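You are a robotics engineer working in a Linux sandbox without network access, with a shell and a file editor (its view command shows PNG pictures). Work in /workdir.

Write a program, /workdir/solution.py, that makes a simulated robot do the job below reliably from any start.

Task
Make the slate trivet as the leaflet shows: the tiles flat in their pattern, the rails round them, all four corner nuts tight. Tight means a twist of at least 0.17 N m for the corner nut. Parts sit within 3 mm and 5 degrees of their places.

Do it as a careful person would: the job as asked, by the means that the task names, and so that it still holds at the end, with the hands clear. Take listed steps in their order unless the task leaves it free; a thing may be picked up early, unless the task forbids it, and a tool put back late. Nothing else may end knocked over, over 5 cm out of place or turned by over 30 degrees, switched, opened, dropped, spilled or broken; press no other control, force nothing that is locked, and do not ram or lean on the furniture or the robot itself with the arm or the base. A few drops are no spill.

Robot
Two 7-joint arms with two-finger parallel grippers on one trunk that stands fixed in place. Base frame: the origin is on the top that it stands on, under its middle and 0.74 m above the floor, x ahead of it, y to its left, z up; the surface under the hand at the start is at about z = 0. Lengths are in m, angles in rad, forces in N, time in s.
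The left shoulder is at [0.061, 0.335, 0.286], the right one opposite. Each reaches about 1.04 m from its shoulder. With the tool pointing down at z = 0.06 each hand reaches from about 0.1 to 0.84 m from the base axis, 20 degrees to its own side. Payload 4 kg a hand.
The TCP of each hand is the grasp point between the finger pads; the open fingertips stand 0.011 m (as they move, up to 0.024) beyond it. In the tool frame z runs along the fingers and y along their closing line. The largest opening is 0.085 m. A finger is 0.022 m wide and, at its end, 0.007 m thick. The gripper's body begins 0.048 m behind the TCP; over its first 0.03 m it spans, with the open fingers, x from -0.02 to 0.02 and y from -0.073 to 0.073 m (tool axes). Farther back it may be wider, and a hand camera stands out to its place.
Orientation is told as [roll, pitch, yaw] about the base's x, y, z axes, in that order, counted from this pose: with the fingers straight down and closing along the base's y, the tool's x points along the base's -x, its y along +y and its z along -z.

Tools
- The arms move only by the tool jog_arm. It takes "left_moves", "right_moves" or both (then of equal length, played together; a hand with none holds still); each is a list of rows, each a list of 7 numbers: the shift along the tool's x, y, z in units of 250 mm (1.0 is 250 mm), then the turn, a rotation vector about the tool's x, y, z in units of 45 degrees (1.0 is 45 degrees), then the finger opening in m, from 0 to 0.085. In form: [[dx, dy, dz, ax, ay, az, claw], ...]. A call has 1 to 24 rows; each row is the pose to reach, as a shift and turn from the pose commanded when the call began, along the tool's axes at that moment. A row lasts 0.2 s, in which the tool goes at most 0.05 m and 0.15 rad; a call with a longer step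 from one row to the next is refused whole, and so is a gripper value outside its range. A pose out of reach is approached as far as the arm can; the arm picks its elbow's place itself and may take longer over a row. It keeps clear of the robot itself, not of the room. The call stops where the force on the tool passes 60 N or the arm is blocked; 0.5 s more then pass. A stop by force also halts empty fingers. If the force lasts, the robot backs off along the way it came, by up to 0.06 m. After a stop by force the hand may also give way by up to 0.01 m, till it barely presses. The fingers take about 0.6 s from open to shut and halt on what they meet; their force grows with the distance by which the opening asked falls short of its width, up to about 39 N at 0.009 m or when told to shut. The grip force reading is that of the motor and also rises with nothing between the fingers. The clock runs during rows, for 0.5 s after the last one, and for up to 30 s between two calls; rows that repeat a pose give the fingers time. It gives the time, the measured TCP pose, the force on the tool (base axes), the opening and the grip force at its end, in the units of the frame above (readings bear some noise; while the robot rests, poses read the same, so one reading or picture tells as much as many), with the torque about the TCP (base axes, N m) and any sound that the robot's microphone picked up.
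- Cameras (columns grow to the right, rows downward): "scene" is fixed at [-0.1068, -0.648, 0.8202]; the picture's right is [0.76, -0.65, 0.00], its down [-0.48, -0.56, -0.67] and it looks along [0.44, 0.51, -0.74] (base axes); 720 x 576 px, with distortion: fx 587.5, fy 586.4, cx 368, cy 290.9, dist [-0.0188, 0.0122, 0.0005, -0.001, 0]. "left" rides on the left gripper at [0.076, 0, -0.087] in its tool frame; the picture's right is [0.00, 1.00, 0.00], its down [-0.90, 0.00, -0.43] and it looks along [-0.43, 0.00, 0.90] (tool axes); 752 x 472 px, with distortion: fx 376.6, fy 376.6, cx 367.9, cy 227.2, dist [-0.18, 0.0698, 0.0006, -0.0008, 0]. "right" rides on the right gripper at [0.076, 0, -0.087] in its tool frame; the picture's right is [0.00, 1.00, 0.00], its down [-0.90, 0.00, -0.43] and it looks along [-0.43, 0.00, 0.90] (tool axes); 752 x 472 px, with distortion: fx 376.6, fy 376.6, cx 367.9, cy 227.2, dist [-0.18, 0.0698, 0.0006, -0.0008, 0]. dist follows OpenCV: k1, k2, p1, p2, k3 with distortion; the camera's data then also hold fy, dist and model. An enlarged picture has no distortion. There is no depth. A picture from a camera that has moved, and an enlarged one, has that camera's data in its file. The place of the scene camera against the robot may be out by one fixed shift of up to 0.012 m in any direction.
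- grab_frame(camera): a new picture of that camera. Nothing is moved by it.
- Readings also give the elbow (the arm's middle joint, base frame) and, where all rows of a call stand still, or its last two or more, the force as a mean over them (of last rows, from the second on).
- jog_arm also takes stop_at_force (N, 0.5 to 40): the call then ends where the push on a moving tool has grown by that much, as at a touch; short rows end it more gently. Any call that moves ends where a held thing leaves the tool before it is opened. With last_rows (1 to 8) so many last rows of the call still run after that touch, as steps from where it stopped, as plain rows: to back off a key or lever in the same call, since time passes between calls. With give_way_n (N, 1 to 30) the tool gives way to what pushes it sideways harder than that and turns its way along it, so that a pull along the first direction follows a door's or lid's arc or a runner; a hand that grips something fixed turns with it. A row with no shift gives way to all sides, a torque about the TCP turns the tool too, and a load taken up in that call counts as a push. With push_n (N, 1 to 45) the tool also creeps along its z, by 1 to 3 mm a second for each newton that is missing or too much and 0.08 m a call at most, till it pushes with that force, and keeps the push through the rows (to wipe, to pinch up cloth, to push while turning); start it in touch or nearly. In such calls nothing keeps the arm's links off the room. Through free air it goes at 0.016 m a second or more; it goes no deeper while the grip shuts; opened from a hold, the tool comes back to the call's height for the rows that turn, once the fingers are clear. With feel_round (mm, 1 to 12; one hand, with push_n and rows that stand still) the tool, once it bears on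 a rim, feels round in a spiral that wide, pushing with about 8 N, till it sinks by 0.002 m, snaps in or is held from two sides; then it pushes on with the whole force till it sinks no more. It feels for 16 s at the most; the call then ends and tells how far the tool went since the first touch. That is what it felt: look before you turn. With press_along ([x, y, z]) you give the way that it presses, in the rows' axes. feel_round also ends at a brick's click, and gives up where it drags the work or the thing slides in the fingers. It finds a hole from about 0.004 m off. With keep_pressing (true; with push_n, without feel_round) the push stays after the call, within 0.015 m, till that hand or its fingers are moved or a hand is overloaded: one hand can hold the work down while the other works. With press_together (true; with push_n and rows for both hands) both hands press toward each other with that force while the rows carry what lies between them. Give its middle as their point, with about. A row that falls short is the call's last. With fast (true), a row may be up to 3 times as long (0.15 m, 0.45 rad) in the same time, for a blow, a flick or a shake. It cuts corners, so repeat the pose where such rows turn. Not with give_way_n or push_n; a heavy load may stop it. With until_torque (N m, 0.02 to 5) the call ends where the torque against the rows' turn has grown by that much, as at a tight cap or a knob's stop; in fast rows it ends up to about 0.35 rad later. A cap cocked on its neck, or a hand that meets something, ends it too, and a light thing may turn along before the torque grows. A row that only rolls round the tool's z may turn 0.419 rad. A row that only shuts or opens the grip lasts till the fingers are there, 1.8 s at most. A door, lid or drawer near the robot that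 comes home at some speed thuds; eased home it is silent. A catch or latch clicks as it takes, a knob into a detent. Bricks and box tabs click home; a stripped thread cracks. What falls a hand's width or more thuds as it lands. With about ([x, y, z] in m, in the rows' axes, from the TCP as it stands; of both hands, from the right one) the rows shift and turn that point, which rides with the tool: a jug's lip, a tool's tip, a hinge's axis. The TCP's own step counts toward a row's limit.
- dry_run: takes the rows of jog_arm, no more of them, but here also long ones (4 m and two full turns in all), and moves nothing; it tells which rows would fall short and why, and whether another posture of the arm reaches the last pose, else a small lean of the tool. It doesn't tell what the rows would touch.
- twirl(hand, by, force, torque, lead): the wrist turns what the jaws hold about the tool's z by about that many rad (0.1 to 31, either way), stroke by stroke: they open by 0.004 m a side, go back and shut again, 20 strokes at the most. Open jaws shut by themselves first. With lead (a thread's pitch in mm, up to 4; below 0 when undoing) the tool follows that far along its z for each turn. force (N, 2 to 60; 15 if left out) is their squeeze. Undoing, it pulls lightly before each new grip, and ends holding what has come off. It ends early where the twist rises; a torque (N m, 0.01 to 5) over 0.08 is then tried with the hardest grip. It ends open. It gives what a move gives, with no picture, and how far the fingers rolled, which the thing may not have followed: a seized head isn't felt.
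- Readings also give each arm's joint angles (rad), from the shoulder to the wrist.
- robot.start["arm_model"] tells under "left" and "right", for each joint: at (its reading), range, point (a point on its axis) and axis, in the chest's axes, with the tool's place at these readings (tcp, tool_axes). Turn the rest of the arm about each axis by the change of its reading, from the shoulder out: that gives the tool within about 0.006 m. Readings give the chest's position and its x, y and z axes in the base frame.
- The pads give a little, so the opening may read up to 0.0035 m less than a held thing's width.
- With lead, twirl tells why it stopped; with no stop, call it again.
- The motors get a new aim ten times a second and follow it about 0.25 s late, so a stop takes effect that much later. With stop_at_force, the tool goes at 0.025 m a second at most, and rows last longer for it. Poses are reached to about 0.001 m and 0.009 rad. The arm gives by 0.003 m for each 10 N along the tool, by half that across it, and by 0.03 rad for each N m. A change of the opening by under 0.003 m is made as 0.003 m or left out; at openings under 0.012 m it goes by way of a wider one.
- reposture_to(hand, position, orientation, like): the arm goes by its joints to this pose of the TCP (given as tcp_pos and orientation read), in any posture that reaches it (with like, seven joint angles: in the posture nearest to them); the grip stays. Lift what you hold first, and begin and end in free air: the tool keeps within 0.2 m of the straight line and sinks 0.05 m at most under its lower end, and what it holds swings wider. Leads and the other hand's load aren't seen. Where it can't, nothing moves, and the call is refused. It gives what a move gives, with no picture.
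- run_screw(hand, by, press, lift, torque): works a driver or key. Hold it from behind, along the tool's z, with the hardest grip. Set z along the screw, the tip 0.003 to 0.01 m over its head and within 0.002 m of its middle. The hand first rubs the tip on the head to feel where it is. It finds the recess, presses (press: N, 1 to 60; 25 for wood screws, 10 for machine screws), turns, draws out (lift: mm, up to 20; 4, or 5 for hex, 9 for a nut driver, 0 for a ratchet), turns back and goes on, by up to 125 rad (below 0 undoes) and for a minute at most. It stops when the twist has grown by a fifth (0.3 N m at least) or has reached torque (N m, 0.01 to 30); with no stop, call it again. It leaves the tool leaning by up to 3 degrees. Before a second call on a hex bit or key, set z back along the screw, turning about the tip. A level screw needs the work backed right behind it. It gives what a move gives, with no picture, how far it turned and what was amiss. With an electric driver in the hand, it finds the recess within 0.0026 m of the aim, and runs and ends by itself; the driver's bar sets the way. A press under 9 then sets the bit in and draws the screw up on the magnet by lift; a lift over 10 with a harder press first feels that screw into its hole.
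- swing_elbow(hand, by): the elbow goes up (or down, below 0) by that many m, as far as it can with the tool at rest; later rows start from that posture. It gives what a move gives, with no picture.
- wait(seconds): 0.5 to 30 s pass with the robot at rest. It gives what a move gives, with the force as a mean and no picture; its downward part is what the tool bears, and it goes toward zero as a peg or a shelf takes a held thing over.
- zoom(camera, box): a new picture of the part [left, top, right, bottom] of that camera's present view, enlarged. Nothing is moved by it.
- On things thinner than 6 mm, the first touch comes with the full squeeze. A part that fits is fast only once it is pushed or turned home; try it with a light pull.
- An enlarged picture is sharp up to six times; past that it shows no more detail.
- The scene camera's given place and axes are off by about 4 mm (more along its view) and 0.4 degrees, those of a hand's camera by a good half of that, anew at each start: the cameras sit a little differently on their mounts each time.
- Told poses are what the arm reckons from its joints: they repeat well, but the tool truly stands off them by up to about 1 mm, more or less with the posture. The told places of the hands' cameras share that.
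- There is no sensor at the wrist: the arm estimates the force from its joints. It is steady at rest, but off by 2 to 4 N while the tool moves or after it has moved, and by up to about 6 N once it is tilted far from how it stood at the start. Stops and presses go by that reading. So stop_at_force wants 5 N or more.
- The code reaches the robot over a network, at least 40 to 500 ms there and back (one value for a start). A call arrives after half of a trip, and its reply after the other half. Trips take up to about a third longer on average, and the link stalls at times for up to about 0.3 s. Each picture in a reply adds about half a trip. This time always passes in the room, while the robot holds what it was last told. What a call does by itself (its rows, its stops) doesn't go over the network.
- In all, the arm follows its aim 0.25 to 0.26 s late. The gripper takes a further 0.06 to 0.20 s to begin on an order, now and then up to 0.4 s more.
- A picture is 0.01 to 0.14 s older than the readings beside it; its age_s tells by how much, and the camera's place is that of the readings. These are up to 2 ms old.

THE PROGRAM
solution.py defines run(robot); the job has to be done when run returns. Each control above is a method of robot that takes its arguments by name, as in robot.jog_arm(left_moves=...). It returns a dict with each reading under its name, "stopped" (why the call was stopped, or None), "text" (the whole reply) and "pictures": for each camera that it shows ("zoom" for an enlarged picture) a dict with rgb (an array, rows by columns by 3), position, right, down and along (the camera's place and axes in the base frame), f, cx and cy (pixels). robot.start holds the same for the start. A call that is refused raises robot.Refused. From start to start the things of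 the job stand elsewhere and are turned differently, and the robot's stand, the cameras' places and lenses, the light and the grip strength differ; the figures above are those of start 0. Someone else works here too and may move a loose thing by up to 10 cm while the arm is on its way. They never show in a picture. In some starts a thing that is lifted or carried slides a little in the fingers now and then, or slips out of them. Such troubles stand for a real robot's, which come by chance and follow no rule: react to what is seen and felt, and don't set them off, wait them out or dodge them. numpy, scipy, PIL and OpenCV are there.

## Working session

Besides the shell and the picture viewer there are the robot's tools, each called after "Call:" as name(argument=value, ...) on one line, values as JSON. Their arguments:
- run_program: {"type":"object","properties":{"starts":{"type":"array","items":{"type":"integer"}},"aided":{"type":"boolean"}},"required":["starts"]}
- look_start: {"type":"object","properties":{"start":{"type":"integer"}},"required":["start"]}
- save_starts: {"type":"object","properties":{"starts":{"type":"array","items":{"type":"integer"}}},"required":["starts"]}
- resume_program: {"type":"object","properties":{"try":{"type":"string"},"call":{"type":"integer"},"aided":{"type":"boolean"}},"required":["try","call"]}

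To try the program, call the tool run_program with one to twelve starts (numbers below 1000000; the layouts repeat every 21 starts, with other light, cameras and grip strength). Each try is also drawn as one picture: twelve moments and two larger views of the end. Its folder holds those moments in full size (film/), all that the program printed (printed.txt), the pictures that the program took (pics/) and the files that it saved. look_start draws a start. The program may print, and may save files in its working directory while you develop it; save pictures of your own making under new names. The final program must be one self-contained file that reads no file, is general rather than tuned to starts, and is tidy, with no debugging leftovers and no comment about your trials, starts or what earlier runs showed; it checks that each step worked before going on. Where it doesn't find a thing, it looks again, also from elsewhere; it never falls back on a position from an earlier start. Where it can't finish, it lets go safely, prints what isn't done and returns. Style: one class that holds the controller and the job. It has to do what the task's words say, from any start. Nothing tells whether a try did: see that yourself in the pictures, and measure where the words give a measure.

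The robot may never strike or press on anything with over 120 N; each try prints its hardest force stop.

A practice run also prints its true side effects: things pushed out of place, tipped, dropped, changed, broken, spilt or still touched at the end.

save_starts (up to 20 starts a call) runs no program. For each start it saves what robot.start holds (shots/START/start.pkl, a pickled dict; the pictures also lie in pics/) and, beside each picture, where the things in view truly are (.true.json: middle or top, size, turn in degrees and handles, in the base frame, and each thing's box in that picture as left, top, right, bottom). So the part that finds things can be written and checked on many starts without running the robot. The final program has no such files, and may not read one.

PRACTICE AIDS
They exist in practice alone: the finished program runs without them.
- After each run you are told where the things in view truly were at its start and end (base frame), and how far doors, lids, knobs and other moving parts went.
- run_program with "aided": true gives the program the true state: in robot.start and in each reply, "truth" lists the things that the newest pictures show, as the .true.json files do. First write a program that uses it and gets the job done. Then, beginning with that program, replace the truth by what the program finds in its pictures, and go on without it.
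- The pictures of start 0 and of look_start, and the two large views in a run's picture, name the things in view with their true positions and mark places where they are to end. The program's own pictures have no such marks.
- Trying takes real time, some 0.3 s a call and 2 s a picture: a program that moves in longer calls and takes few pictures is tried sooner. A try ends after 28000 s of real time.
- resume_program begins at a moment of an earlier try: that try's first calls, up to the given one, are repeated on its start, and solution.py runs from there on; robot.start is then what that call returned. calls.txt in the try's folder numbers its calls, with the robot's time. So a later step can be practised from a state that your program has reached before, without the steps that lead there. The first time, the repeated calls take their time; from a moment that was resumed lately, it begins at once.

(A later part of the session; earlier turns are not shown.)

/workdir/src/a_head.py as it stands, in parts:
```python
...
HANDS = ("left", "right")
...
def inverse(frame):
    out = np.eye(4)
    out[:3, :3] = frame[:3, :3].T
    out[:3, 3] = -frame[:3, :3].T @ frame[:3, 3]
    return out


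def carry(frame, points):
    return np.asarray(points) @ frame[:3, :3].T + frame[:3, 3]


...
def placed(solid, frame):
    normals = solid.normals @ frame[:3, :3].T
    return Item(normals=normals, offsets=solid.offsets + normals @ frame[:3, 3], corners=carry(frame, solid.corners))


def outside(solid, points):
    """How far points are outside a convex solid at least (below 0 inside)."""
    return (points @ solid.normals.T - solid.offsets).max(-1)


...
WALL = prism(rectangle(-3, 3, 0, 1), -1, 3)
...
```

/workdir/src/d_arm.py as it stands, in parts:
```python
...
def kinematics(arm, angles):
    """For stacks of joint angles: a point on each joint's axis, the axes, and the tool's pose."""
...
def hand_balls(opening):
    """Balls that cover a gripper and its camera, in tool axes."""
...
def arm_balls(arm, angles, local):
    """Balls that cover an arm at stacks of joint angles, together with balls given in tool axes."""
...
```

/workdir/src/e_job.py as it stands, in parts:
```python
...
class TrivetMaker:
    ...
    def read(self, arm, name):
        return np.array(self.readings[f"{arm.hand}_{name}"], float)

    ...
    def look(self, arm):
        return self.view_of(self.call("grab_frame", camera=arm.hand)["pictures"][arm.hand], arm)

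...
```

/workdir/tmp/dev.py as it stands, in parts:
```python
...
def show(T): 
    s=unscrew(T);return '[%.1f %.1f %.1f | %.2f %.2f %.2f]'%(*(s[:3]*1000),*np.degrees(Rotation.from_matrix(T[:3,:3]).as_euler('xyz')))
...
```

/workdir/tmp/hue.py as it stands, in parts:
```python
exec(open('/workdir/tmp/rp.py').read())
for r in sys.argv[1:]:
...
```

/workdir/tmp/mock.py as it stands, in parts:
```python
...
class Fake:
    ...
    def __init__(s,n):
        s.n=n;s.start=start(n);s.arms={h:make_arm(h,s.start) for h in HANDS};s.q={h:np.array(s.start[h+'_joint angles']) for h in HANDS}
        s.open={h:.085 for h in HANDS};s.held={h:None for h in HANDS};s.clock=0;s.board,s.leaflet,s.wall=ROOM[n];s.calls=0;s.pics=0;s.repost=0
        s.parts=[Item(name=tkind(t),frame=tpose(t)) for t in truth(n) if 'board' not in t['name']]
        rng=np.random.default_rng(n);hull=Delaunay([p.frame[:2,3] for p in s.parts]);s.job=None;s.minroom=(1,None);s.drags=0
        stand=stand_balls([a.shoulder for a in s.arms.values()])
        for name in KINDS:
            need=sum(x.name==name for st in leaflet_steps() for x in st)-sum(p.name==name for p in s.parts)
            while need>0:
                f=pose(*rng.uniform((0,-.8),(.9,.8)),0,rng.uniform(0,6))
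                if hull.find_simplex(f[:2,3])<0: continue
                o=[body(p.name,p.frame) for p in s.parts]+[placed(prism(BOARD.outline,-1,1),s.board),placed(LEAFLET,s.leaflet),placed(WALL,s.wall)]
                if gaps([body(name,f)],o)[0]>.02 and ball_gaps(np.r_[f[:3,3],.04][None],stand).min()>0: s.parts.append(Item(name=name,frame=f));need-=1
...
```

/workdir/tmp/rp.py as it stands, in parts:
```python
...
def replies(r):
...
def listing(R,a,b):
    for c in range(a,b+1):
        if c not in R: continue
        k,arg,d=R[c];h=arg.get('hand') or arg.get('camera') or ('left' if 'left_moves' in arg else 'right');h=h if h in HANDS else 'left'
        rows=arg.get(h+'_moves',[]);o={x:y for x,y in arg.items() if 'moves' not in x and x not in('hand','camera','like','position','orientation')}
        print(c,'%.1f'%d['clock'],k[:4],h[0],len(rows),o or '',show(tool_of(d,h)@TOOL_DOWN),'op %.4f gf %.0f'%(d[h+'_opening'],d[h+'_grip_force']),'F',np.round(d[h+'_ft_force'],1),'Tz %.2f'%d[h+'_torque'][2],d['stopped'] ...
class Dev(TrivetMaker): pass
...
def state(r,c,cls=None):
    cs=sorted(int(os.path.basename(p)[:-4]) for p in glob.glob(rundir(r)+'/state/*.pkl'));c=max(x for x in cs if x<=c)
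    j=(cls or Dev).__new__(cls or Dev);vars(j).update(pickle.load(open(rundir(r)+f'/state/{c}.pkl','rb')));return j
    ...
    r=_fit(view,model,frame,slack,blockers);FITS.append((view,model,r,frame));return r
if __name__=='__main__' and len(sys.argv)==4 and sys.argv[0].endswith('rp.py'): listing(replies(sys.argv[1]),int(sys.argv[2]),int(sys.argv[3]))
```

View /workdir/runs/021_start13/film.png

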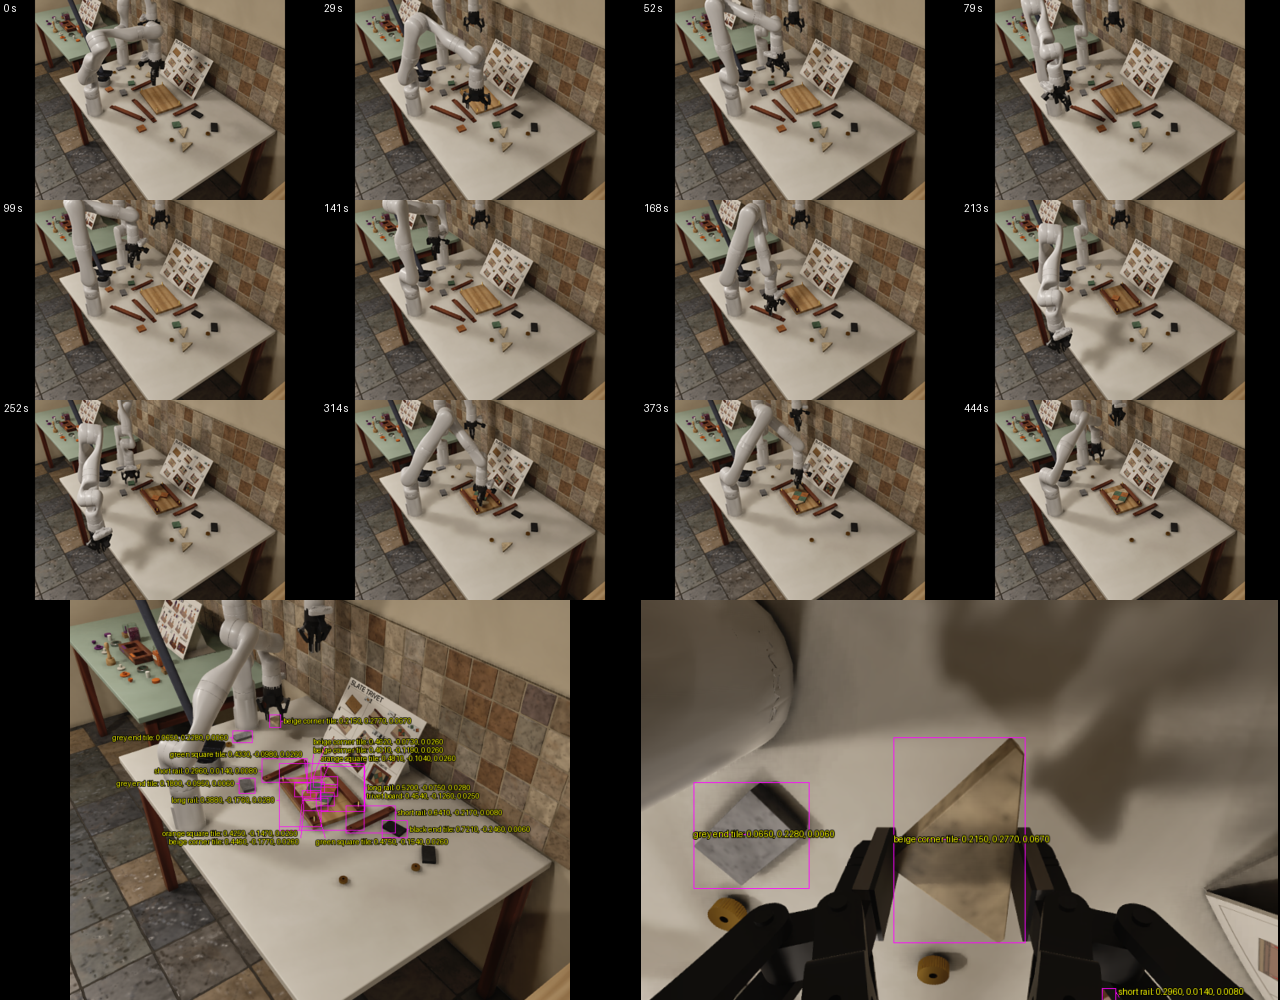

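```bash
cd /workdir; cat > tmp/bl.py <<'E'
exec(open('/workdir/tmp/rp.py').read().split("if __name__")[0])
for r in sys.argv[1:]:
    R=replies(r);j=state(r,100);print('==',r,'wall',show(j.wall),'leaf',show(j.leaflet))
    for c,(k,a,d) in R.items():
        if d['stopped'] and ('blocked' in d['stopped'] or 'limit' in d['stopped']) and k!='grab_frame':
            h='left' if 'left hand' in d['stopped'] else 'right';arm=j.arms[HANDS.index(h)];q=np.array(d[h+'_joint angles'])
            P,_,T=kinematics(arm,q);W=carry(inverse(j.wall),P[[3,5]]);b=arm_balls(arm,q,hand_balls(d[h+'_opening']))
            print(c,h[0],d['stopped'][d['stopped'].index('):')+2:][:48].ljust(48),'elbow',W[0].round(2),'wrist',W[1].round(2),'tcp',carry(inverse(j.wall),T[:3,3]).round(2),'wallgap %.3f'%(outside(placed(WALL,j.wall),b[:,:3])-b[:,3]).min(),'F',np.round(d[h+'_ft_force']))
E
python tmp/bl.py 21_7 21_11 21_13 21_18 21_20 21_5
```

```text
== 21_7 wall [773.3 126.1 0.0 | 0.00 0.00 -45.54] leaf [594.6 -51.5 0.0 | 0.00 0.00 -52.36]
182 l  the arm was blocked; the commanded pose is now  elbow [-0.66 -0.38  0.71] wrist [-0.43 -0.17  0.68] tcp [-0.43 -0.17  0.37] wallgap 0.103 F [ 2. -1. -1.]
243 l  the arm was blocked (forearm on something outsi elbow [-0.66 -0.38  0.71] wrist [-0.43 -0.17  0.68] tcp [-0.43 -0.17  0.37] wallgap 0.106 F [ 0. -2. -1.]
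245 l  the arm was blocked (forearm on something outsi elbow [-0.66 -0.38  0.71] wrist [-0.43 -0.17  0.68] tcp [-0.44 -0.18  0.37] wallgap 0.112 F [-1. -2. -1.]
247 l  the arm was blocked; the commanded pose is now  elbow [-0.66 -0.39  0.71] wrist [-0.43 -0.17  0.68] tcp [-0.44 -0.19  0.37] wallgap 0.118 F [ 0. -4.  1.]
249 l  the arm was blocked; the commanded pose is now  elbow [-0.67 -0.42  0.7 ] wrist [-0.47 -0.18  0.69] tcp [-0.51 -0.2   0.38] wallgap 0.088 F [ 1. -3. -2.]
251 l  the arm was blocked (forearm on something outsi elbow [-0.67 -0.41  0.7 ] wrist [-0.46 -0.18  0.68] tcp [-0.49 -0.19  0.38] wallgap 0.081 F [-2. -2.  0.]
261 l  the arm was blocked (forearm on something outsi elbow [-0.67 -0.41  0.7 ] wrist [-0.46 -0.18  0.69] tcp [-0.48 -0.19  0.38] wallgap 0.079 F [ 1. -2. -2.]
262 l  the arm was blocked; the commanded pose is now  elbow [-0.67 -0.41  0.7 ] wrist [-0.46 -0.18  0.69] tcp [-0.49 -0.18  0.38] wallgap 0.078 F [ 2. -2. -2.]
264 l  the arm was blocked (forearm on something outsi elbow [-0.67 -0.41  0.7 ] wrist [-0.46 -0.18  0.69] tcp [-0.48 -0.18  0.38] wallgap 0.077 F [-1. -2. -2.]
265 l  the arm was blocked (forearm on something outsi elbow [-0.68 -0.42  0.7 ] wrist [-0.47 -0.18  0.69] tcp [-0.49 -0.18  0.38] wallgap 0.076 F [-0. -3. -2.]
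267 l  the arm was blocked; the commanded pose is now  elbow [-0.68 -0.41  0.7 ] wrist [-0.46 -0.18  0.69] tcp [-0.48 -0.18  0.38] wallgap 0.074 F [-1. -4. -1.]
268 l  the arm was blocked (forearm on something outsi elbow [-0.68 -0.41  0.7 ] wrist [-0.47 -0.18  0.69] tcp [-0.48 -0.18  0.38] wallgap 0.073 F [ 0. -3. -1.]
270 l  the arm was blocked (forearm on something outsi elbow [-0.68 -0.41  0.7 ] wrist [-0.47 -0.18  0.69] tcp [-0.48 -0.18  0.38] wallgap 0.073 F [ 1. -2. -2.]
271 l  the arm was blocked; the commanded pose is now  elbow [-0.68 -0.42  0.7 ] wrist [-0.48 -0.18  0.68] tcp [-0.48 -0.18  0.37] wallgap 0.072 F [ 0. -2. -2.]
273 l  the arm was blocked (forearm on something outsi elbow [-0.68 -0.42  0.7 ] wrist [-0.48 -0.18  0.68] tcp [-0.48 -0.18  0.37] wallgap 0.071 F [ 3. -2. -2.]
274 l  the arm was blocked; the commanded pose is now  elbow [-0.68 -0.42  0.7 ] wrist [-0.48 -0.18  0.68] tcp [-0.48 -0.18  0.37] wallgap 0.071 F [ 0. -3. -1.]
276 l  the arm was blocked (forearm on something outsi elbow [-0.68 -0.42  0.7 ] wrist [-0.48 -0.18  0.68] tcp [-0.48 -0.18  0.38] wallgap 0.071 F [ 2. -2. -1.]
278 l  the arm was blocked (hand on something outside) elbow [-0.68 -0.42  0.7 ] wrist [-0.53 -0.15  0.68] tcp [-0.53 -0.15  0.37] wallgap 0.042 F [ 0. -4. -1.]
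== 21_11 wall [744.5 147.5 0.0 | 0.00 0.00 -44.83] leaf [547.3 -51.2 0.0 | 0.00 0.00 -44.57]
134 l  the arm was blocked (forearm on something outsi elbow [-0.62 -0.35  0.71] wrist [-0.37 -0.16  0.7 ] tcp [-0.37 -0.16  0.39] wallgap 0.104 F [ 1. -1.  0.]
137 l  the arm was blocked (forearm on something outsi elbow [-0.65 -0.37  0.7 ] wrist [-0.39 -0.2   0.71] tcp [-0.39 -0.2   0.4 ] wallgap 0.147 F [ 1. -2. -2.]
204 l  the arm was blocked; the commanded pose is now  elbow [-0.65 -0.37  0.7 ] wrist [-0.44 -0.15  0.63] tcp [-0.47 -0.14  0.32] wallgap 0.079 F [ 1. -1. -1.]
206 l  the arm was blocked; the commanded pose is now  elbow [-0.65 -0.37  0.71] wrist [-0.43 -0.15  0.63] tcp [-0.47 -0.14  0.32] wallgap 0.080 F [ 1. -1. -1.]
207 l  the arm was blocked; the commanded pose is now  elbow [-0.65 -0.37  0.7 ] wrist [-0.44 -0.15  0.63] tcp [-0.48 -0.14  0.32] wallgap 0.078 F [ 1. -1. -1.]
209 l  the arm was blocked (forearm on something outsi elbow [-0.65 -0.37  0.7 ] wrist [-0.44 -0.15  0.63] tcp [-0.47 -0.15  0.32] wallgap 0.082 F [ 0. -2. -0.]
210 l  the arm was blocked; the commanded pose is now  elbow [-0.66 -0.38  0.7 ] wrist [-0.44 -0.16  0.64] tcp [-0.44 -0.28  0.36] wallgap 0.107 F [ 1. -3. -1.]
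212 l  the arm was blocked (forearm on something outsi elbow [-0.66 -0.38  0.7 ] wrist [-0.44 -0.16  0.64] tcp [-0.44 -0.28  0.36] wallgap 0.107 F [ 0. -3. -1.]
213 l  the arm was blocked; the commanded pose is now  elbow [-0.68 -0.42  0.7 ] wrist [-0.51 -0.16  0.7 ] tcp [-0.55 -0.21  0.4 ] wallgap 0.095 F [ 1. -3.  1.]
== 21_13 wall [685.6 197.2 0.0 | 0.00 0.00 -45.69] leaf [539.6 56.8 0.0 | 0.00 0.00 -46.25]
35 l  the arm was blocked; the commanded pose is now  elbow [-0.52 -0.35  0.71] wrist [-0.3  -0.13  0.65] tcp [-0.3  -0.13  0.34] wallgap 0.051 F [-0.  0.  3.]
190 l  the arm was blocked; the commanded pose is now  elbow [-0.56 -0.36  0.71] wrist [-0.32 -0.16  0.66] tcp [-0.29 -0.16  0.35] wallgap 0.055 F [2. 1. 2.]
235 l  the arm was blocked (forearm on something outsi elbow [-0.57 -0.36  0.7 ] wrist [-0.32 -0.18  0.7 ] tcp [-0.32 -0.18  0.39] wallgap 0.076 F [0. 2. 4.]
237 l  the arm was blocked; the commanded pose is now  elbow [-0.57 -0.36  0.7 ] wrist [-0.32 -0.17  0.7 ] tcp [-0.33 -0.18  0.39] wallgap 0.073 F [0. 2. 3.]
239 l  the arm was blocked; the commanded pose is now  elbow [-0.57 -0.37  0.7 ] wrist [-0.33 -0.17  0.67] tcp [-0.34 -0.19  0.36] wallgap 0.075 F [-1.  1.  2.]
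241 l  the arm was blocked (forearm on something outsi elbow [-0.57 -0.37  0.7 ] wrist [-0.33 -0.17  0.67] tcp [-0.34 -0.18  0.36] wallgap 0.071 F [-2.  1.  2.]
243 l  the arm was blocked (forearm on something outsi elbow [-0.57 -0.37  0.7 ] wrist [-0.33 -0.17  0.67] tcp [-0.34 -0.18  0.36] wallgap 0.070 F [-1.  1.  3.]
245 l  the arm was blocked; the commanded pose is now  elbow [-0.57 -0.36  0.7 ] wrist [-0.33 -0.17  0.66] tcp [-0.33 -0.18  0.35] wallgap 0.067 F [-0.  1.  3.]
247 l  the arm was blocked (forearm on something outsi elbow [-0.57 -0.36  0.7 ] wrist [-0.33 -0.17  0.66] tcp [-0.34 -0.18  0.35] wallgap 0.067 F [0. 2. 3.]
249 l  the arm was blocked (forearm on something outsi elbow [-0.58 -0.37  0.7 ] wrist [-0.33 -0.19  0.71] tcp [-0.34 -0.2   0.4 ] wallgap 0.089 F [-2.  2.  3.]
251 l  the arm was blocked (forearm on something outsi elbow [-0.58 -0.37  0.7 ] wrist [-0.33 -0.18  0.71] tcp [-0.33 -0.2   0.4 ] wallgap 0.087 F [-2.  0.  2.]
256 l  the arm was blocked; the commanded pose is now  elbow [-0.56 -0.36  0.71] wrist [-0.35 -0.15  0.63] tcp [-0.35 -0.15  0.32] wallgap 0.044 F [-1.  1.  2.]
259 l  the arm was blocked (forearm on something outsi elbow [-0.56 -0.36  0.71] wrist [-0.34 -0.15  0.63] tcp [-0.35 -0.16  0.32] wallgap 0.049 F [0. 3. 2.]
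261 l  the arm was blocked (forearm on something outsi elbow [-0.56 -0.36  0.71] wrist [-0.34 -0.15  0.63] tcp [-0.35 -0.16  0.32] wallgap 0.054 F [1. 1. 1.]
269 l  the arm was blocked (forearm on something outsi elbow [-0.53 -0.35  0.71] wrist [-0.3  -0.13  0.69] tcp [-0.31 -0.14  0.38] wallgap 0.076 F [-0. -1.  0.]
273 l  the arm was blocked (forearm on something outsi elbow [-0.54 -0.36  0.71] wrist [-0.31 -0.15  0.69] tcp [-0.32 -0.15  0.38] wallgap 0.085 F [-0.  1.  1.]
== 21_18 wall [712.2 186.1 0.0 | 0.00 0.00 -45.15] leaf [559.3 31.6 0.0 | 0.00 0.00 -43.86]
20 l  the arm was blocked; the commanded pose is now  elbow [-0.55 -0.35  0.71] wrist [-0.33 -0.14  0.66] tcp [-0.33 -0.14  0.35] wallgap 0.057 F [ 0. -2. -0.]
== 21_20 wall [803.0 332.9 0.0 | 0.00 0.00 -42.73] leaf [505.4 13.7 0.0 | 0.00 0.00 -43.19]
27 l  the arm was blocked (forearm on something outsi elbow [-0.52 -0.5   0.71] wrist [-0.29 -0.28  0.65] tcp [-0.3  -0.28  0.35] wallgap 0.173 F [0. 1. 1.]
140 l  the force on the tool passed its limit at 63 N  elbow [-0.45 -0.48  0.69] wrist [-0.22 -0.27  0.65] tcp [-0.22 -0.25  0.34] wallgap 0.151 F [ 0.  2. -1.]
196 l  the arm was blocked (forearm on something outsi elbow [-0.5  -0.48  0.7 ] wrist [-0.28 -0.26  0.7 ] tcp [-0.28 -0.26  0.39] wallgap 0.155 F [1. 1. 0.]
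238 l  the arm was blocked; the commanded pose is now  elbow [-0.51 -0.48  0.7 ] wrist [-0.28 -0.26  0.69] tcp [-0.28 -0.26  0.38] wallgap 0.155 F [-1.  1. -1.]
244 l  the arm was blocked; the commanded pose is now  elbow [-0.49 -0.47  0.7 ] wrist [-0.28 -0.25  0.63] tcp [-0.28 -0.25  0.32] wallgap 0.138 F [ 0.  2. -1.]
352 l  the arm was blocked (forearm on something outsi elbow [-0.51 -0.47  0.7 ] wrist [-0.28 -0.26  0.69] tcp [-0.28 -0.27  0.38] wallgap 0.167 F [ 2.  2. -1.]
634 l  the arm was blocked (forearm on something outsi elbow [-0.51 -0.47  0.7 ] wrist [-0.28 -0.26  0.68] tcp [-0.28 -0.27  0.37] wallgap 0.166 F [2. 1. 1.]
645 l  the arm was blocked (forearm on something outsi elbow [-0.52 -0.48  0.71] wrist [-0.3  -0.27  0.63] tcp [-0.3  -0.28  0.32] wallgap 0.168 F [1. 3. 1.]
656 l  the arm was blocked (forearm on something outsi elbow [-0.5  -0.47  0.7 ] wrist [-0.28 -0.26  0.63] tcp [-0.28 -0.26  0.32] wallgap 0.149 F [0. 4. 0.]
666 l  the arm was blocked (forearm on something outsi elbow [-0.51 -0.48  0.7 ] wrist [-0.29 -0.27  0.63] tcp [-0.29 -0.27  0.32] wallgap 0.165 F [0. 0. 1.]
679 l  the arm was blocked (forearm on something outsi elbow [-0.52 -0.49  0.71] wrist [-0.29 -0.28  0.67] tcp [-0.29 -0.28  0.36] wallgap 0.174 F [0. 2. 0.]
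683 l  the arm was blocked (forearm on something outsi elbow [-0.52 -0.49  0.71] wrist [-0.29 -0.28  0.67] tcp [-0.3  -0.28  0.36] wallgap 0.174 F [1. 1. 1.]
687 l  the arm was blocked (forearm on something outsi elbow [-0.52 -0.49  0.71] wrist [-0.29 -0.28  0.66] tcp [-0.3  -0.28  0.36] wallgap 0.176 F [ 1.  2. -1.]
691 l  the arm was blocked (forearm on something outsi elbow [-0.52 -0.49  0.71] wrist [-0.29 -0.28  0.66] tcp [-0.3  -0.29  0.35] wallgap 0.176 F [ 0.  2. -0.]
704 l  the arm was blocked (forearm on something outsi elbow [-0.52 -0.49  0.71] wrist [-0.29 -0.28  0.66] tcp [-0.3  -0.28  0.35] wallgap 0.176 F [-0.  2.  1.]
710 l  the arm was blocked (forearm on something outsi elbow [-0.49 -0.46  0.7 ] wrist [-0.28 -0.25  0.62] tcp [-0.28 -0.25  0.31] wallgap 0.141 F [2. 2. 2.]
722 l  the arm was blocked; the commanded pose is now  elbow [-0.5  -0.47  0.7 ] wrist [-0.28 -0.26  0.63] tcp [-0.28 -0.26  0.32] wallgap 0.154 F [0. 2. 0.]
729 l  the arm was blocked (forearm on something outsi elbow [-0.49 -0.46  0.7 ] wrist [-0.28 -0.25  0.63] tcp [-0.28 -0.25  0.32] wallgap 0.138 F [2. 1. 1.]
== 21_5 wall [492.9 -440.5 0.0 | 0.00 0.00 179.96] leaf [490.6 -185.9 0.0 | 0.00 0.00 179.28]Traceback (most recent call last):
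  File "/workdir/tmp/bl.py", line 8, in <module>
    print(c,h[0],d['stopped'][d['stopped'].index('):')+2:][:48].ljust(48),'elbow',W[0].round(2),'wrist',W[1].round(2),'tcp',carry(inverse(j.wall),T[:3,3]).round(2),'wallgap %.3f'%(outside(placed(WALL,j.wall),b[:,:3])-b[:,3]).min(),'F',np.round(d[h+'_ft_force']))
                              ~~~~~~~~~~~~~~~~~~^^^^^^
ValueError: substring not found
```

```bash
cd /workdir; wc -l src/*.py; cat build.sh; cat src/a_head.py
```

```text
   351 src/a_head.py
   198 src/b_vision.py
   212 src/c_find.py
   159 src/d_arm.py
   993 src/e_job.py
  1913 total
#!/bin/bash
# usage: build.sh [extra dev file]
cd /workdir
python - "$@" <<'P'
import glob,sys
parts=[open(f).read().rstrip('\n') for f in sorted(glob.glob('src/[a-e]_*.py'))]+[open(f).read().rstrip('\n') for f in sys.argv[1:]]
open('solution.py','w').write('\n\n\n'.join(parts)+'\n')
P
python -c "import ast;ast.parse(open('solution.py').read())" && wc -l solution.py
"""Assemble the slate trivet of the leaflet with two arms and their hand cameras."""
import itertools
from contextlib import suppress
from types import SimpleNamespace as Item

import cv2
import numpy as np
from scipy import ndimage
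from scipy.linalg import eigvalsh
from scipy.optimize import least_squares
from scipy.spatial import Delaunay
from scipy.spatial.distance import cdist
from scipy.spatial.transform import Rotation

HANDS = ("left", "right")
TURN = 2 * np.pi

# The kit (m). Board axes: x along its length, origin in the middle of its top.
BOARD_LENGTH, BOARD_WIDTH, BOARD_HEIGHT, SLAB_HEIGHT = 0.276, 0.192, 0.020, 0.0163
FIELD_X, FIELD_Y = 0.112, 0.070
STUD_X, STUD_Y, STUD_HEIGHT, STUD_RADIUS = 0.125, 0.083, 0.029, 0.003
TILE_HEIGHT, TILE_INSET = 0.012, 0.0007
RAIL_WIDTH, RAIL_HEIGHT, LAP_LENGTH, HOLE_RADIUS = 0.026, 0.016, 0.0265, 0.0037
NUT_RADIUS, NUT_HEIGHT, NUT_COLLAR, THREAD_LENGTH, THREAD_PITCH = 0.0127, 0.014, 0.004, 0.006, 0.001
BEVEL = 0.00015
PAGE_WIDTH, PAGE_HEIGHT, PAGE_LEAN, STAND_DEPTH = 0.420, 0.306, 0.51, 0.2
PAGE_DRAWINGS = list(itertools.product((-0.134, 0, 0.134), (0.046, 0.131, 0.218)))

# The robot (m, rad).
WIDE_OPEN, DRAG_OPENING, PUSH_OPENING, FINGER_HALF, HAND_LENGTH = 0.085, 0.014, 0.03, 0.011, 0.310
ROW_SHIFT, ROW_TURN, ROW_ROLL, MOST_ROWS = 0.04, 0.13, 0.41, 24
ROW_UNITS = np.repeat([0.25, np.pi / 4], 3)
TOOL_DOWN = np.diag([-1.0, 1.0, -1.0, 1.0])
TRAVEL_HEIGHT = 0.062


# ---------------------------------------------------------------- poses

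def pose(x=0.0, y=0.0, z=0.0, yaw=0.0):
    c, s = np.cos(yaw), np.sin(yaw)
    return np.array([[c, -s, 0, x], [s, c, 0, y], [0, 0, 1, z], [0, 0, 0, 1.0]])


def screw(six):
    """The pose with this shift and rotation vector."""
    out = np.eye(4)
    out[:3, :3] = Rotation.from_rotvec(six[3:]).as_matrix()
    out[:3, 3] = six[:3]
    return out


def unscrew(frame):
    return np.r_[frame[:3, 3], Rotation.from_matrix(frame[:3, :3]).as_rotvec()]


def inverse(frame):
    out = np.eye(4)
    out[:3, :3] = frame[:3, :3].T
    out[:3, 3] = -frame[:3, :3].T @ frame[:3, 3]
    return out


def carry(frame, points):
    return np.asarray(points) @ frame[:3, :3].T + frame[:3, 3]


def heading(frame):
    return np.arctan2(frame[1, 0], frame[0, 0])


def wrap(angle, period=TURN):
    return (angle + period / 2) % period - period / 2


def unit(vectors):
    return vectors / np.maximum(np.linalg.norm(vectors, axis=-1, keepdims=True), 1e-12)


def levelled(frame, z=None):
    return pose(frame[0, 3], frame[1, 3], frame[2, 3] if z is None else z, heading(frame))


def raised(frame, by):
    return pose(z=by) @ frame


def tilted(angle):
    """A tool that points down, tipped about its closing line toward its camera's side."""
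    return TOOL_DOWN @ screw([0, 0, 0, 0, angle, 0])


# ---------------------------------------------------------------- shapes

EDGE, LINE, RIM = 0, 1, 2
UP, DOWN = np.array([0, 0, 1.0]), np.array([0, 0, -1.0])


def rectangle(x0, x1, y0, y1):
    return np.array([[x0, y0], [x1, y0], [x1, y1], [x0, y1]], float)


def circle(x, y, radius, corners):
    angles = np.arange(corners) * TURN / corners
    return np.c_[x + radius * np.cos(angles), y + radius * np.sin(angles)]


def prism(outline, bottom, top):
    """A convex solid over a counter-clockwise outline, with its bounding planes."""
    along = unit(np.roll(outline, -1, 0) - outline)
    outward = np.c_[along[:, 1], -along[:, 0], np.zeros(len(along))]
    normals = np.vstack([outward, [0, 0, 1], [0, 0, -1]])
    offsets = np.r_[(outward[:, :2] * outline).sum(1), top, -bottom]
    corners = np.vstack([np.c_[outline, np.full(len(outline), z)] for z in (bottom, top)])
    return Item(outline=outline, bottom=bottom, top=top, normals=normals, offsets=offsets, corners=corners)


def placed(solid, frame):
    normals = solid.normals @ frame[:3, :3].T
    return Item(normals=normals, offsets=solid.offsets + normals @ frame[:3, 3], corners=carry(frame, solid.corners))


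def outside(solid, points):
    """How far points are outside a convex solid at least (below 0 inside)."""
    return (points @ solid.normals.T - solid.offsets).max(-1)


def hides(solid, points, eye, grow=0.0):
    """Which lines of sight from the points to the eye pass through the solid."""
    near = points @ solid.normals.T - solid.offsets - grow
    far = solid.normals @ eye - solid.offsets - grow
    crossing = near / np.where(np.abs(near - far) < 1e-12, 1e-12, near - far)
    enter = np.where((near > 0) & (far <= 0), crossing, 0).max(1)
    leave = np.where((near <= 0) & (far > 0), crossing, 1).min(1)
    return (enter < leave) & ~((near > 0) & (far > 0)).any(1)


def gaps(solids, others, shifts=np.zeros((1, 3))):
    """The least gap between solids and others for each shift (below 0 if they overlap); headroom counts fourfold."""
    least, reach = np.full(len(shifts), 0.05), np.abs(shifts).max() * 1.5 + 0.05
    for solid, other in itertools.product(solids, others):
        normals = np.vstack([other.normals, -solid.normals])
        normals = normals * np.where(np.abs(normals[:, 2:]) > 0.99, 4, 1)
        apart = (solid.corners @ normals.T).min(0) - (other.corners @ normals.T).max(0)
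        if apart.max() < reach:
            least = np.minimum(least, (apart + shifts @ normals.T).max(1))
    return least


def free_ways(solid, others, shifts):
    """Along which shifts a solid slides without running into others."""
    free = np.ones(len(shifts), bool)
    for other in others:
        allowed = min(0.0, gaps([solid], [other])[0]) - 0.0002
        for share in (0.03, 0.1, 0.2, 0.35, 0.5, 0.65, 0.8, 1.0):
            free &= gaps([solid], [other], share * shifts) > allowed
    return free


def level_grid(reach, step):
    steps = np.arange(-round(reach / step), round(reach / step) + 1) * step
    return np.dstack(np.meshgrid(steps, steps, [0.0])).reshape(-1, 3)


def strokes(a, b, spacing, face, other, role, trim=0.0012):
    """Short pieces of the edge a-b between two faces: middle, direction, half length, normals, role."""
    a, b = np.array([a, b], float) - BEVEL * (face + other) * (role == EDGE)
    length = np.linalg.norm(b - a)
    trim = min(trim, 0.15 * length)
    count = max(1, int(round((length - 2 * trim) / spacing)))
    half = (length - 2 * trim) / count / 2
    along = (b - a) / length
    return [np.r_[a + along * (trim + (2 * k + 1) * half), along, half, face, other, role] for k in range(count)]


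def shape(solids, spacing, extra=(), uprights=True):
    """Solids together with the pieces of their edges that lie on the outside."""
    rows = []
    for solid in solids:
        count = len(solid.outline)
        own = []
        for k in range(count):
            a, b, side = solid.outline[k], solid.outline[(k + 1) % count], solid.normals[k]
            own += strokes([*a, solid.top], [*b, solid.top], spacing, UP, side, EDGE)
            own += strokes([*a, solid.bottom], [*b, solid.bottom], spacing, DOWN, side, EDGE)
            if uprights:
                own += strokes([*b, solid.bottom], [*b, solid.top], 0.02, solid.normals[(k + 1) % count], side, EDGE)
        rows += [row for row in own if all(outside(other, row[:3]) > 2 * BEVEL for other in solids if other is not solid)]
    widest = max(solids, key=lambda solid: np.ptp(solid.outline[:, 0]))
    return Item(solids=solids, edges=np.array(rows + list(extra)), outline=widest.outline, top=solids[-1].top,
                body=prism(widest.outline, solids[0].bottom, solids[-1].top))


def joined(pieces):
    """One model out of several, each given with its pose."""
    edges, solids = [], []
    for model, frame in pieces:
        rows = model.edges.copy()
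        rows[:, :3] = carry(frame, rows[:, :3])
        for first in (3, 7, 10):
            rows[:, first:first + 3] = rows[:, first:first + 3] @ frame[:3, :3].T
        edges.append(rows)
        solids += [placed(solid, frame) for solid in model.solids]
    return Item(edges=np.vstack(edges), solids=solids)


def top_face(model):
    """The edges round a model's top, which is all that shows of a tile between its neighbours."""
    ring = np.c_[model.outline, np.full(len(model.outline), model.top)]
    rows = [row for a, b in zip(ring, np.roll(ring, -1, 0)) for row in strokes(a, b, 0.006, UP, UP, RIM)]
    return Item(solids=[], edges=np.array(rows))


def rim(x, y, z, radius):
    ring = circle(x, y, radius / np.cos(np.pi / 12), 12)
    return [row for a, b in zip(ring, np.roll(ring, -1, 0)) for row in strokes([*a, z], [*b, z], 1, UP, UP, RIM, 0.0003)]


def rail_shape(length, lap_on_top):
    half, side, middle = length / 2, RAIL_WIDTH / 2, length / 2 - LAP_LENGTH
    low, high = (0, RAIL_HEIGHT / 2), (RAIL_HEIGHT / 2, RAIL_HEIGHT)
    whole, inner = rectangle(-half, half, -side, side), rectangle(-middle, middle, -side, side)
    solids = [prism(inner if lap_on_top else whole, *low), prism(whole if lap_on_top else inner, *high)]
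    top = RAIL_HEIGHT if lap_on_top else RAIL_HEIGHT / 2
    return shape(solids, 0.007, rim(half - side, 0, top, HOLE_RADIUS) + rim(side - half, 0, top, HOLE_RADIUS))


def board_shape():
    a, h = FIELD_Y, FIELD_Y / 2
    lines = [((a, 0), (h, h)), ((h, h), (0, a)), ((0, a), (-h, h)), ((-h, h), (-a, 0)), ((0, 0), (h, h)),
             ((0, 0), (-h, h)), ((a, 0), (a, a)), ((a, 0), (a, -a)), ((a, 0), (FIELD_X, 0))]
    marks = [row for sign in (1, -1) for p, q in np.array(lines) * sign
             for row in strokes([*p, 0], [*q, 0], 0.007, UP, UP, LINE, 0.004)]
    slab = prism(rectangle(-BOARD_LENGTH / 2, BOARD_LENGTH / 2, -BOARD_WIDTH / 2, BOARD_WIDTH / 2), -SLAB_HEIGHT, 0)
    return shape([slab], 0.010, marks)


def page_shape():
    xs, ys = np.linspace(-0.201, 0.201, 4), np.linspace(0.007, 0.2735, 4)
    lines = [((x, ys[0]), (x, ys[-1])) for x in xs] + [((xs[0], y), (xs[-1], y)) for y in ys]
    return Item(solids=[], edges=np.array([row for p, q in lines for row in strokes([*p, 0], [*q, 0], 0.02, UP, UP, LINE)]))


SQUARE_HALF = FIELD_Y / np.sqrt(8) - TILE_INSET
END_HALF_X, END_HALF_Y = (FIELD_X - FIELD_Y) / 2 - TILE_INSET, FIELD_Y / 2 - TILE_INSET
CORNER_LEG, CORNER_CLIP = FIELD_Y - TILE_INSET * (2 + np.sqrt(2)), 0.004
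CORNER_MIDDLE = CORNER_LEG / 3
CORNER_OUTLINE = np.array([[CORNER_CLIP, 0], [CORNER_LEG - CORNER_CLIP, 0], [CORNER_LEG - CORNER_CLIP, CORNER_CLIP],
                           [CORNER_CLIP, CORNER_LEG - CORNER_CLIP], [0, CORNER_LEG - CORNER_CLIP],
                           [0, CORNER_CLIP]]) - CORNER_MIDDLE
SQUARE = shape([prism(rectangle(-SQUARE_HALF, SQUARE_HALF, -SQUARE_HALF, SQUARE_HALF), 0, TILE_HEIGHT)], 0.006)
END = shape([prism(rectangle(-END_HALF_X, END_HALF_X, -END_HALF_Y, END_HALF_Y), 0, TILE_HEIGHT)], 0.006)
CORNER = shape([prism(CORNER_OUTLINE, 0, TILE_HEIGHT)], 0.006)
NUT = shape([prism(circle(0, 0, NUT_RADIUS, 24), NUT_COLLAR, NUT_HEIGHT)], 1, rim(0, 0, NUT_HEIGHT, 0.0034), uprights=False)
BOARD, PAGE = board_shape(), page_shape()
STUDS = [prism(circle(x, y, STUD_RADIUS, 8), 0, STUD_HEIGHT) for x in (STUD_X, -STUD_X) for y in (STUD_Y, -STUD_Y)]
PAGE_MOUNTING = screw([0, 0, 0.003, np.pi / 2 - PAGE_LEAN, 0, 0])
PAGE_TOP = PAGE_HEIGHT * PAGE_MOUNTING[1:3, 1]
LEAFLET = placed(prism(np.array([[0, 0], [STAND_DEPTH, 0], PAGE_TOP + (0.004, 0), PAGE_TOP]),
                       -PAGE_WIDTH / 2, PAGE_WIDTH / 2), np.eye(4)[[2, 0, 1, 3]])
WALL = prism(rectangle(-3, 3, 0, 1), -1, 3)


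def kind(model, period, width, grips, tips=0.002, tilt=0.5, release=0.0005, touches=((0, 0),)):
    """A kind of part.

    period: the turn after which it looks the same (0 for a round one); width: the opening that holds it;
    grips: x, y and yaw of the fingers on it; tips: their height over its bottom; tilt: how far the tool may lean
    when it lays the part; release: how high over its seat it is let go; touches: where fingertips can drag it.
    """
    return Item(shape=model, period=period, width=width, grips=grips, tips=tips, tilt=tilt, release=release,
                touches=touches)


# A rail is held so that the camera looks down on the hole at one end.
CORNER_GRIP = (CORNER_LEG + CORNER_CLIP) / 4 - CORNER_MIDDLE
SQUARE_KIND = kind(SQUARE, np.pi / 2, 2 * SQUARE_HALF, [(0, 0, 0)])
END_KIND = kind(END, np.pi, 2 * END_HALF_X, [(0, 0, np.pi / 2)])
KINDS = {
    "long rail": kind(rail_shape(BOARD_LENGTH, False), np.pi, RAIL_WIDTH, [(-0.05, 0, 0)], 0.005, 0.25, 0.002,
                      [(0, 0), (0.09, 0), (-0.09, 0)]),
    "short rail": kind(rail_shape(BOARD_WIDTH, True), np.pi, RAIL_WIDTH, [(-0.01, 0, 0)], 0.008, 0.0, 0.0055,
                       [(0, 0), (0.06, 0), (-0.06, 0)]),
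    "orange tile": SQUARE_KIND,
    "green tile": SQUARE_KIND,
    "beige tile": kind(CORNER, TURN, (CORNER_LEG - CORNER_CLIP) / np.sqrt(2),
                       [(CORNER_GRIP, CORNER_GRIP, yaw) for yaw in (0.75 * np.pi, -0.25 * np.pi)],
                       touches=[(-0.0025, -0.0025)]),
    "grey tile": END_KIND,
    "black tile": END_KIND,
    "nut": kind(NUT, 0.0, 0.024, [(0, 0, 0)], tilt=0.0, release=THREAD_LENGTH),
}


def leaflet_steps():
    """The leaflet's steps in their order, each with the seats of its parts in board axes."""
    corner, half = FIELD_Y - TILE_INSET - CORNER_MIDDLE, FIELD_Y / 2
    # End tiles keep clear of the short rails, and the first of a pair goes against the long rail to leave room.
    end, snug = (FIELD_X + FIELD_Y) / 2 - 0.0005, half + 0.001
    steps = [[("long rail", pose(0, STUD_Y))],
             [("orange tile", pose(0, half, 0, np.pi / 4))],
             [("green tile", pose(half, 0, 0, np.pi / 4))],
             [("beige tile", pose(corner, corner, 0, np.pi)), ("beige tile", pose(corner, -corner, 0, np.pi / 2))],
             [("black tile", pose(end, snug))],
             [("grey tile", pose(end, -half))],
             [("short rail", pose(STUD_X, 0, 0, np.pi / 2))],
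             [("nut", pose(STUD_X, y, RAIL_HEIGHT)) for y in (STUD_Y, -STUD_Y)]]
    return [[Item(name=name, frame=pose(yaw=turn) @ frame, laid=None, done=False, rounds=0)
             for turn in (0, np.pi) for name, frame in step] for step in steps]


def loose_part(name, frame):
    """A part that lies about, how far away it was last seen from, and how often it has been slid or reached for."""
    return Item(name=name, frame=frame, distance=np.inf, slides=0, reaches=0)


def body(name, frame):
    return placed(KINDS[name].shape.body, frame)


def nearest_turn(name, frame, reference):
    """Of a part's poses that look the same, the one that is turned most like the reference."""
    period, turn = KINDS[name].period, heading(inverse(frame) @ reference)
    return frame @ pose(yaw=turn - wrap(turn, period) if period else turn)


def ways_to_hold(name, most_tilt):
    """Tool poses in a part's axes: one row for each way to hold it, with all its turns that look the same."""
    sort = KINDS[name]
    turns = np.arange(0, TURN - 0.01, sort.period or TURN / 10)
    return np.array([[pose(yaw=turn) @ pose(x, y, sort.tips, yaw)
                      @ pose(-FINGER_HALF * np.sin(tilt), 0, FINGER_HALF * abs(np.sin(tilt)))
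                      @ tilted(tilt) @ pose(z=-tip_length(sort.width)) for turn in turns]
                     for x, y, yaw in sort.grips for tilt in (0, 0.25, -0.25, 0.5, -0.5, 0.8, -0.8)
                     if abs(tilt) <= most_tilt])


def tip_length(opening):
    """How far the fingertips stand beyond the TCP: they swing on links."""
    return 0.0243 - 0.0574 * (1 - np.sqrt(1 - (opening / 0.1148 - 0.1) ** 2))


def finger_solids(tool, opening):
    """Pad and holder of each finger."""
    tip, solids = tip_length(opening), []
    for sign in (1, -1):
        for half, inner, outer, front in ((FINGER_HALF, 0, 0.007, tip), (0.0072, 0.007, 0.0132, tip - 0.006)):
            y0, y1 = sorted((sign * (opening / 2 + inner), sign * (opening / 2 + outer)))
            solids.append(placed(prism(rectangle(-half, half, y0, y1), tip - 0.038, front), tool))
    return solids
```

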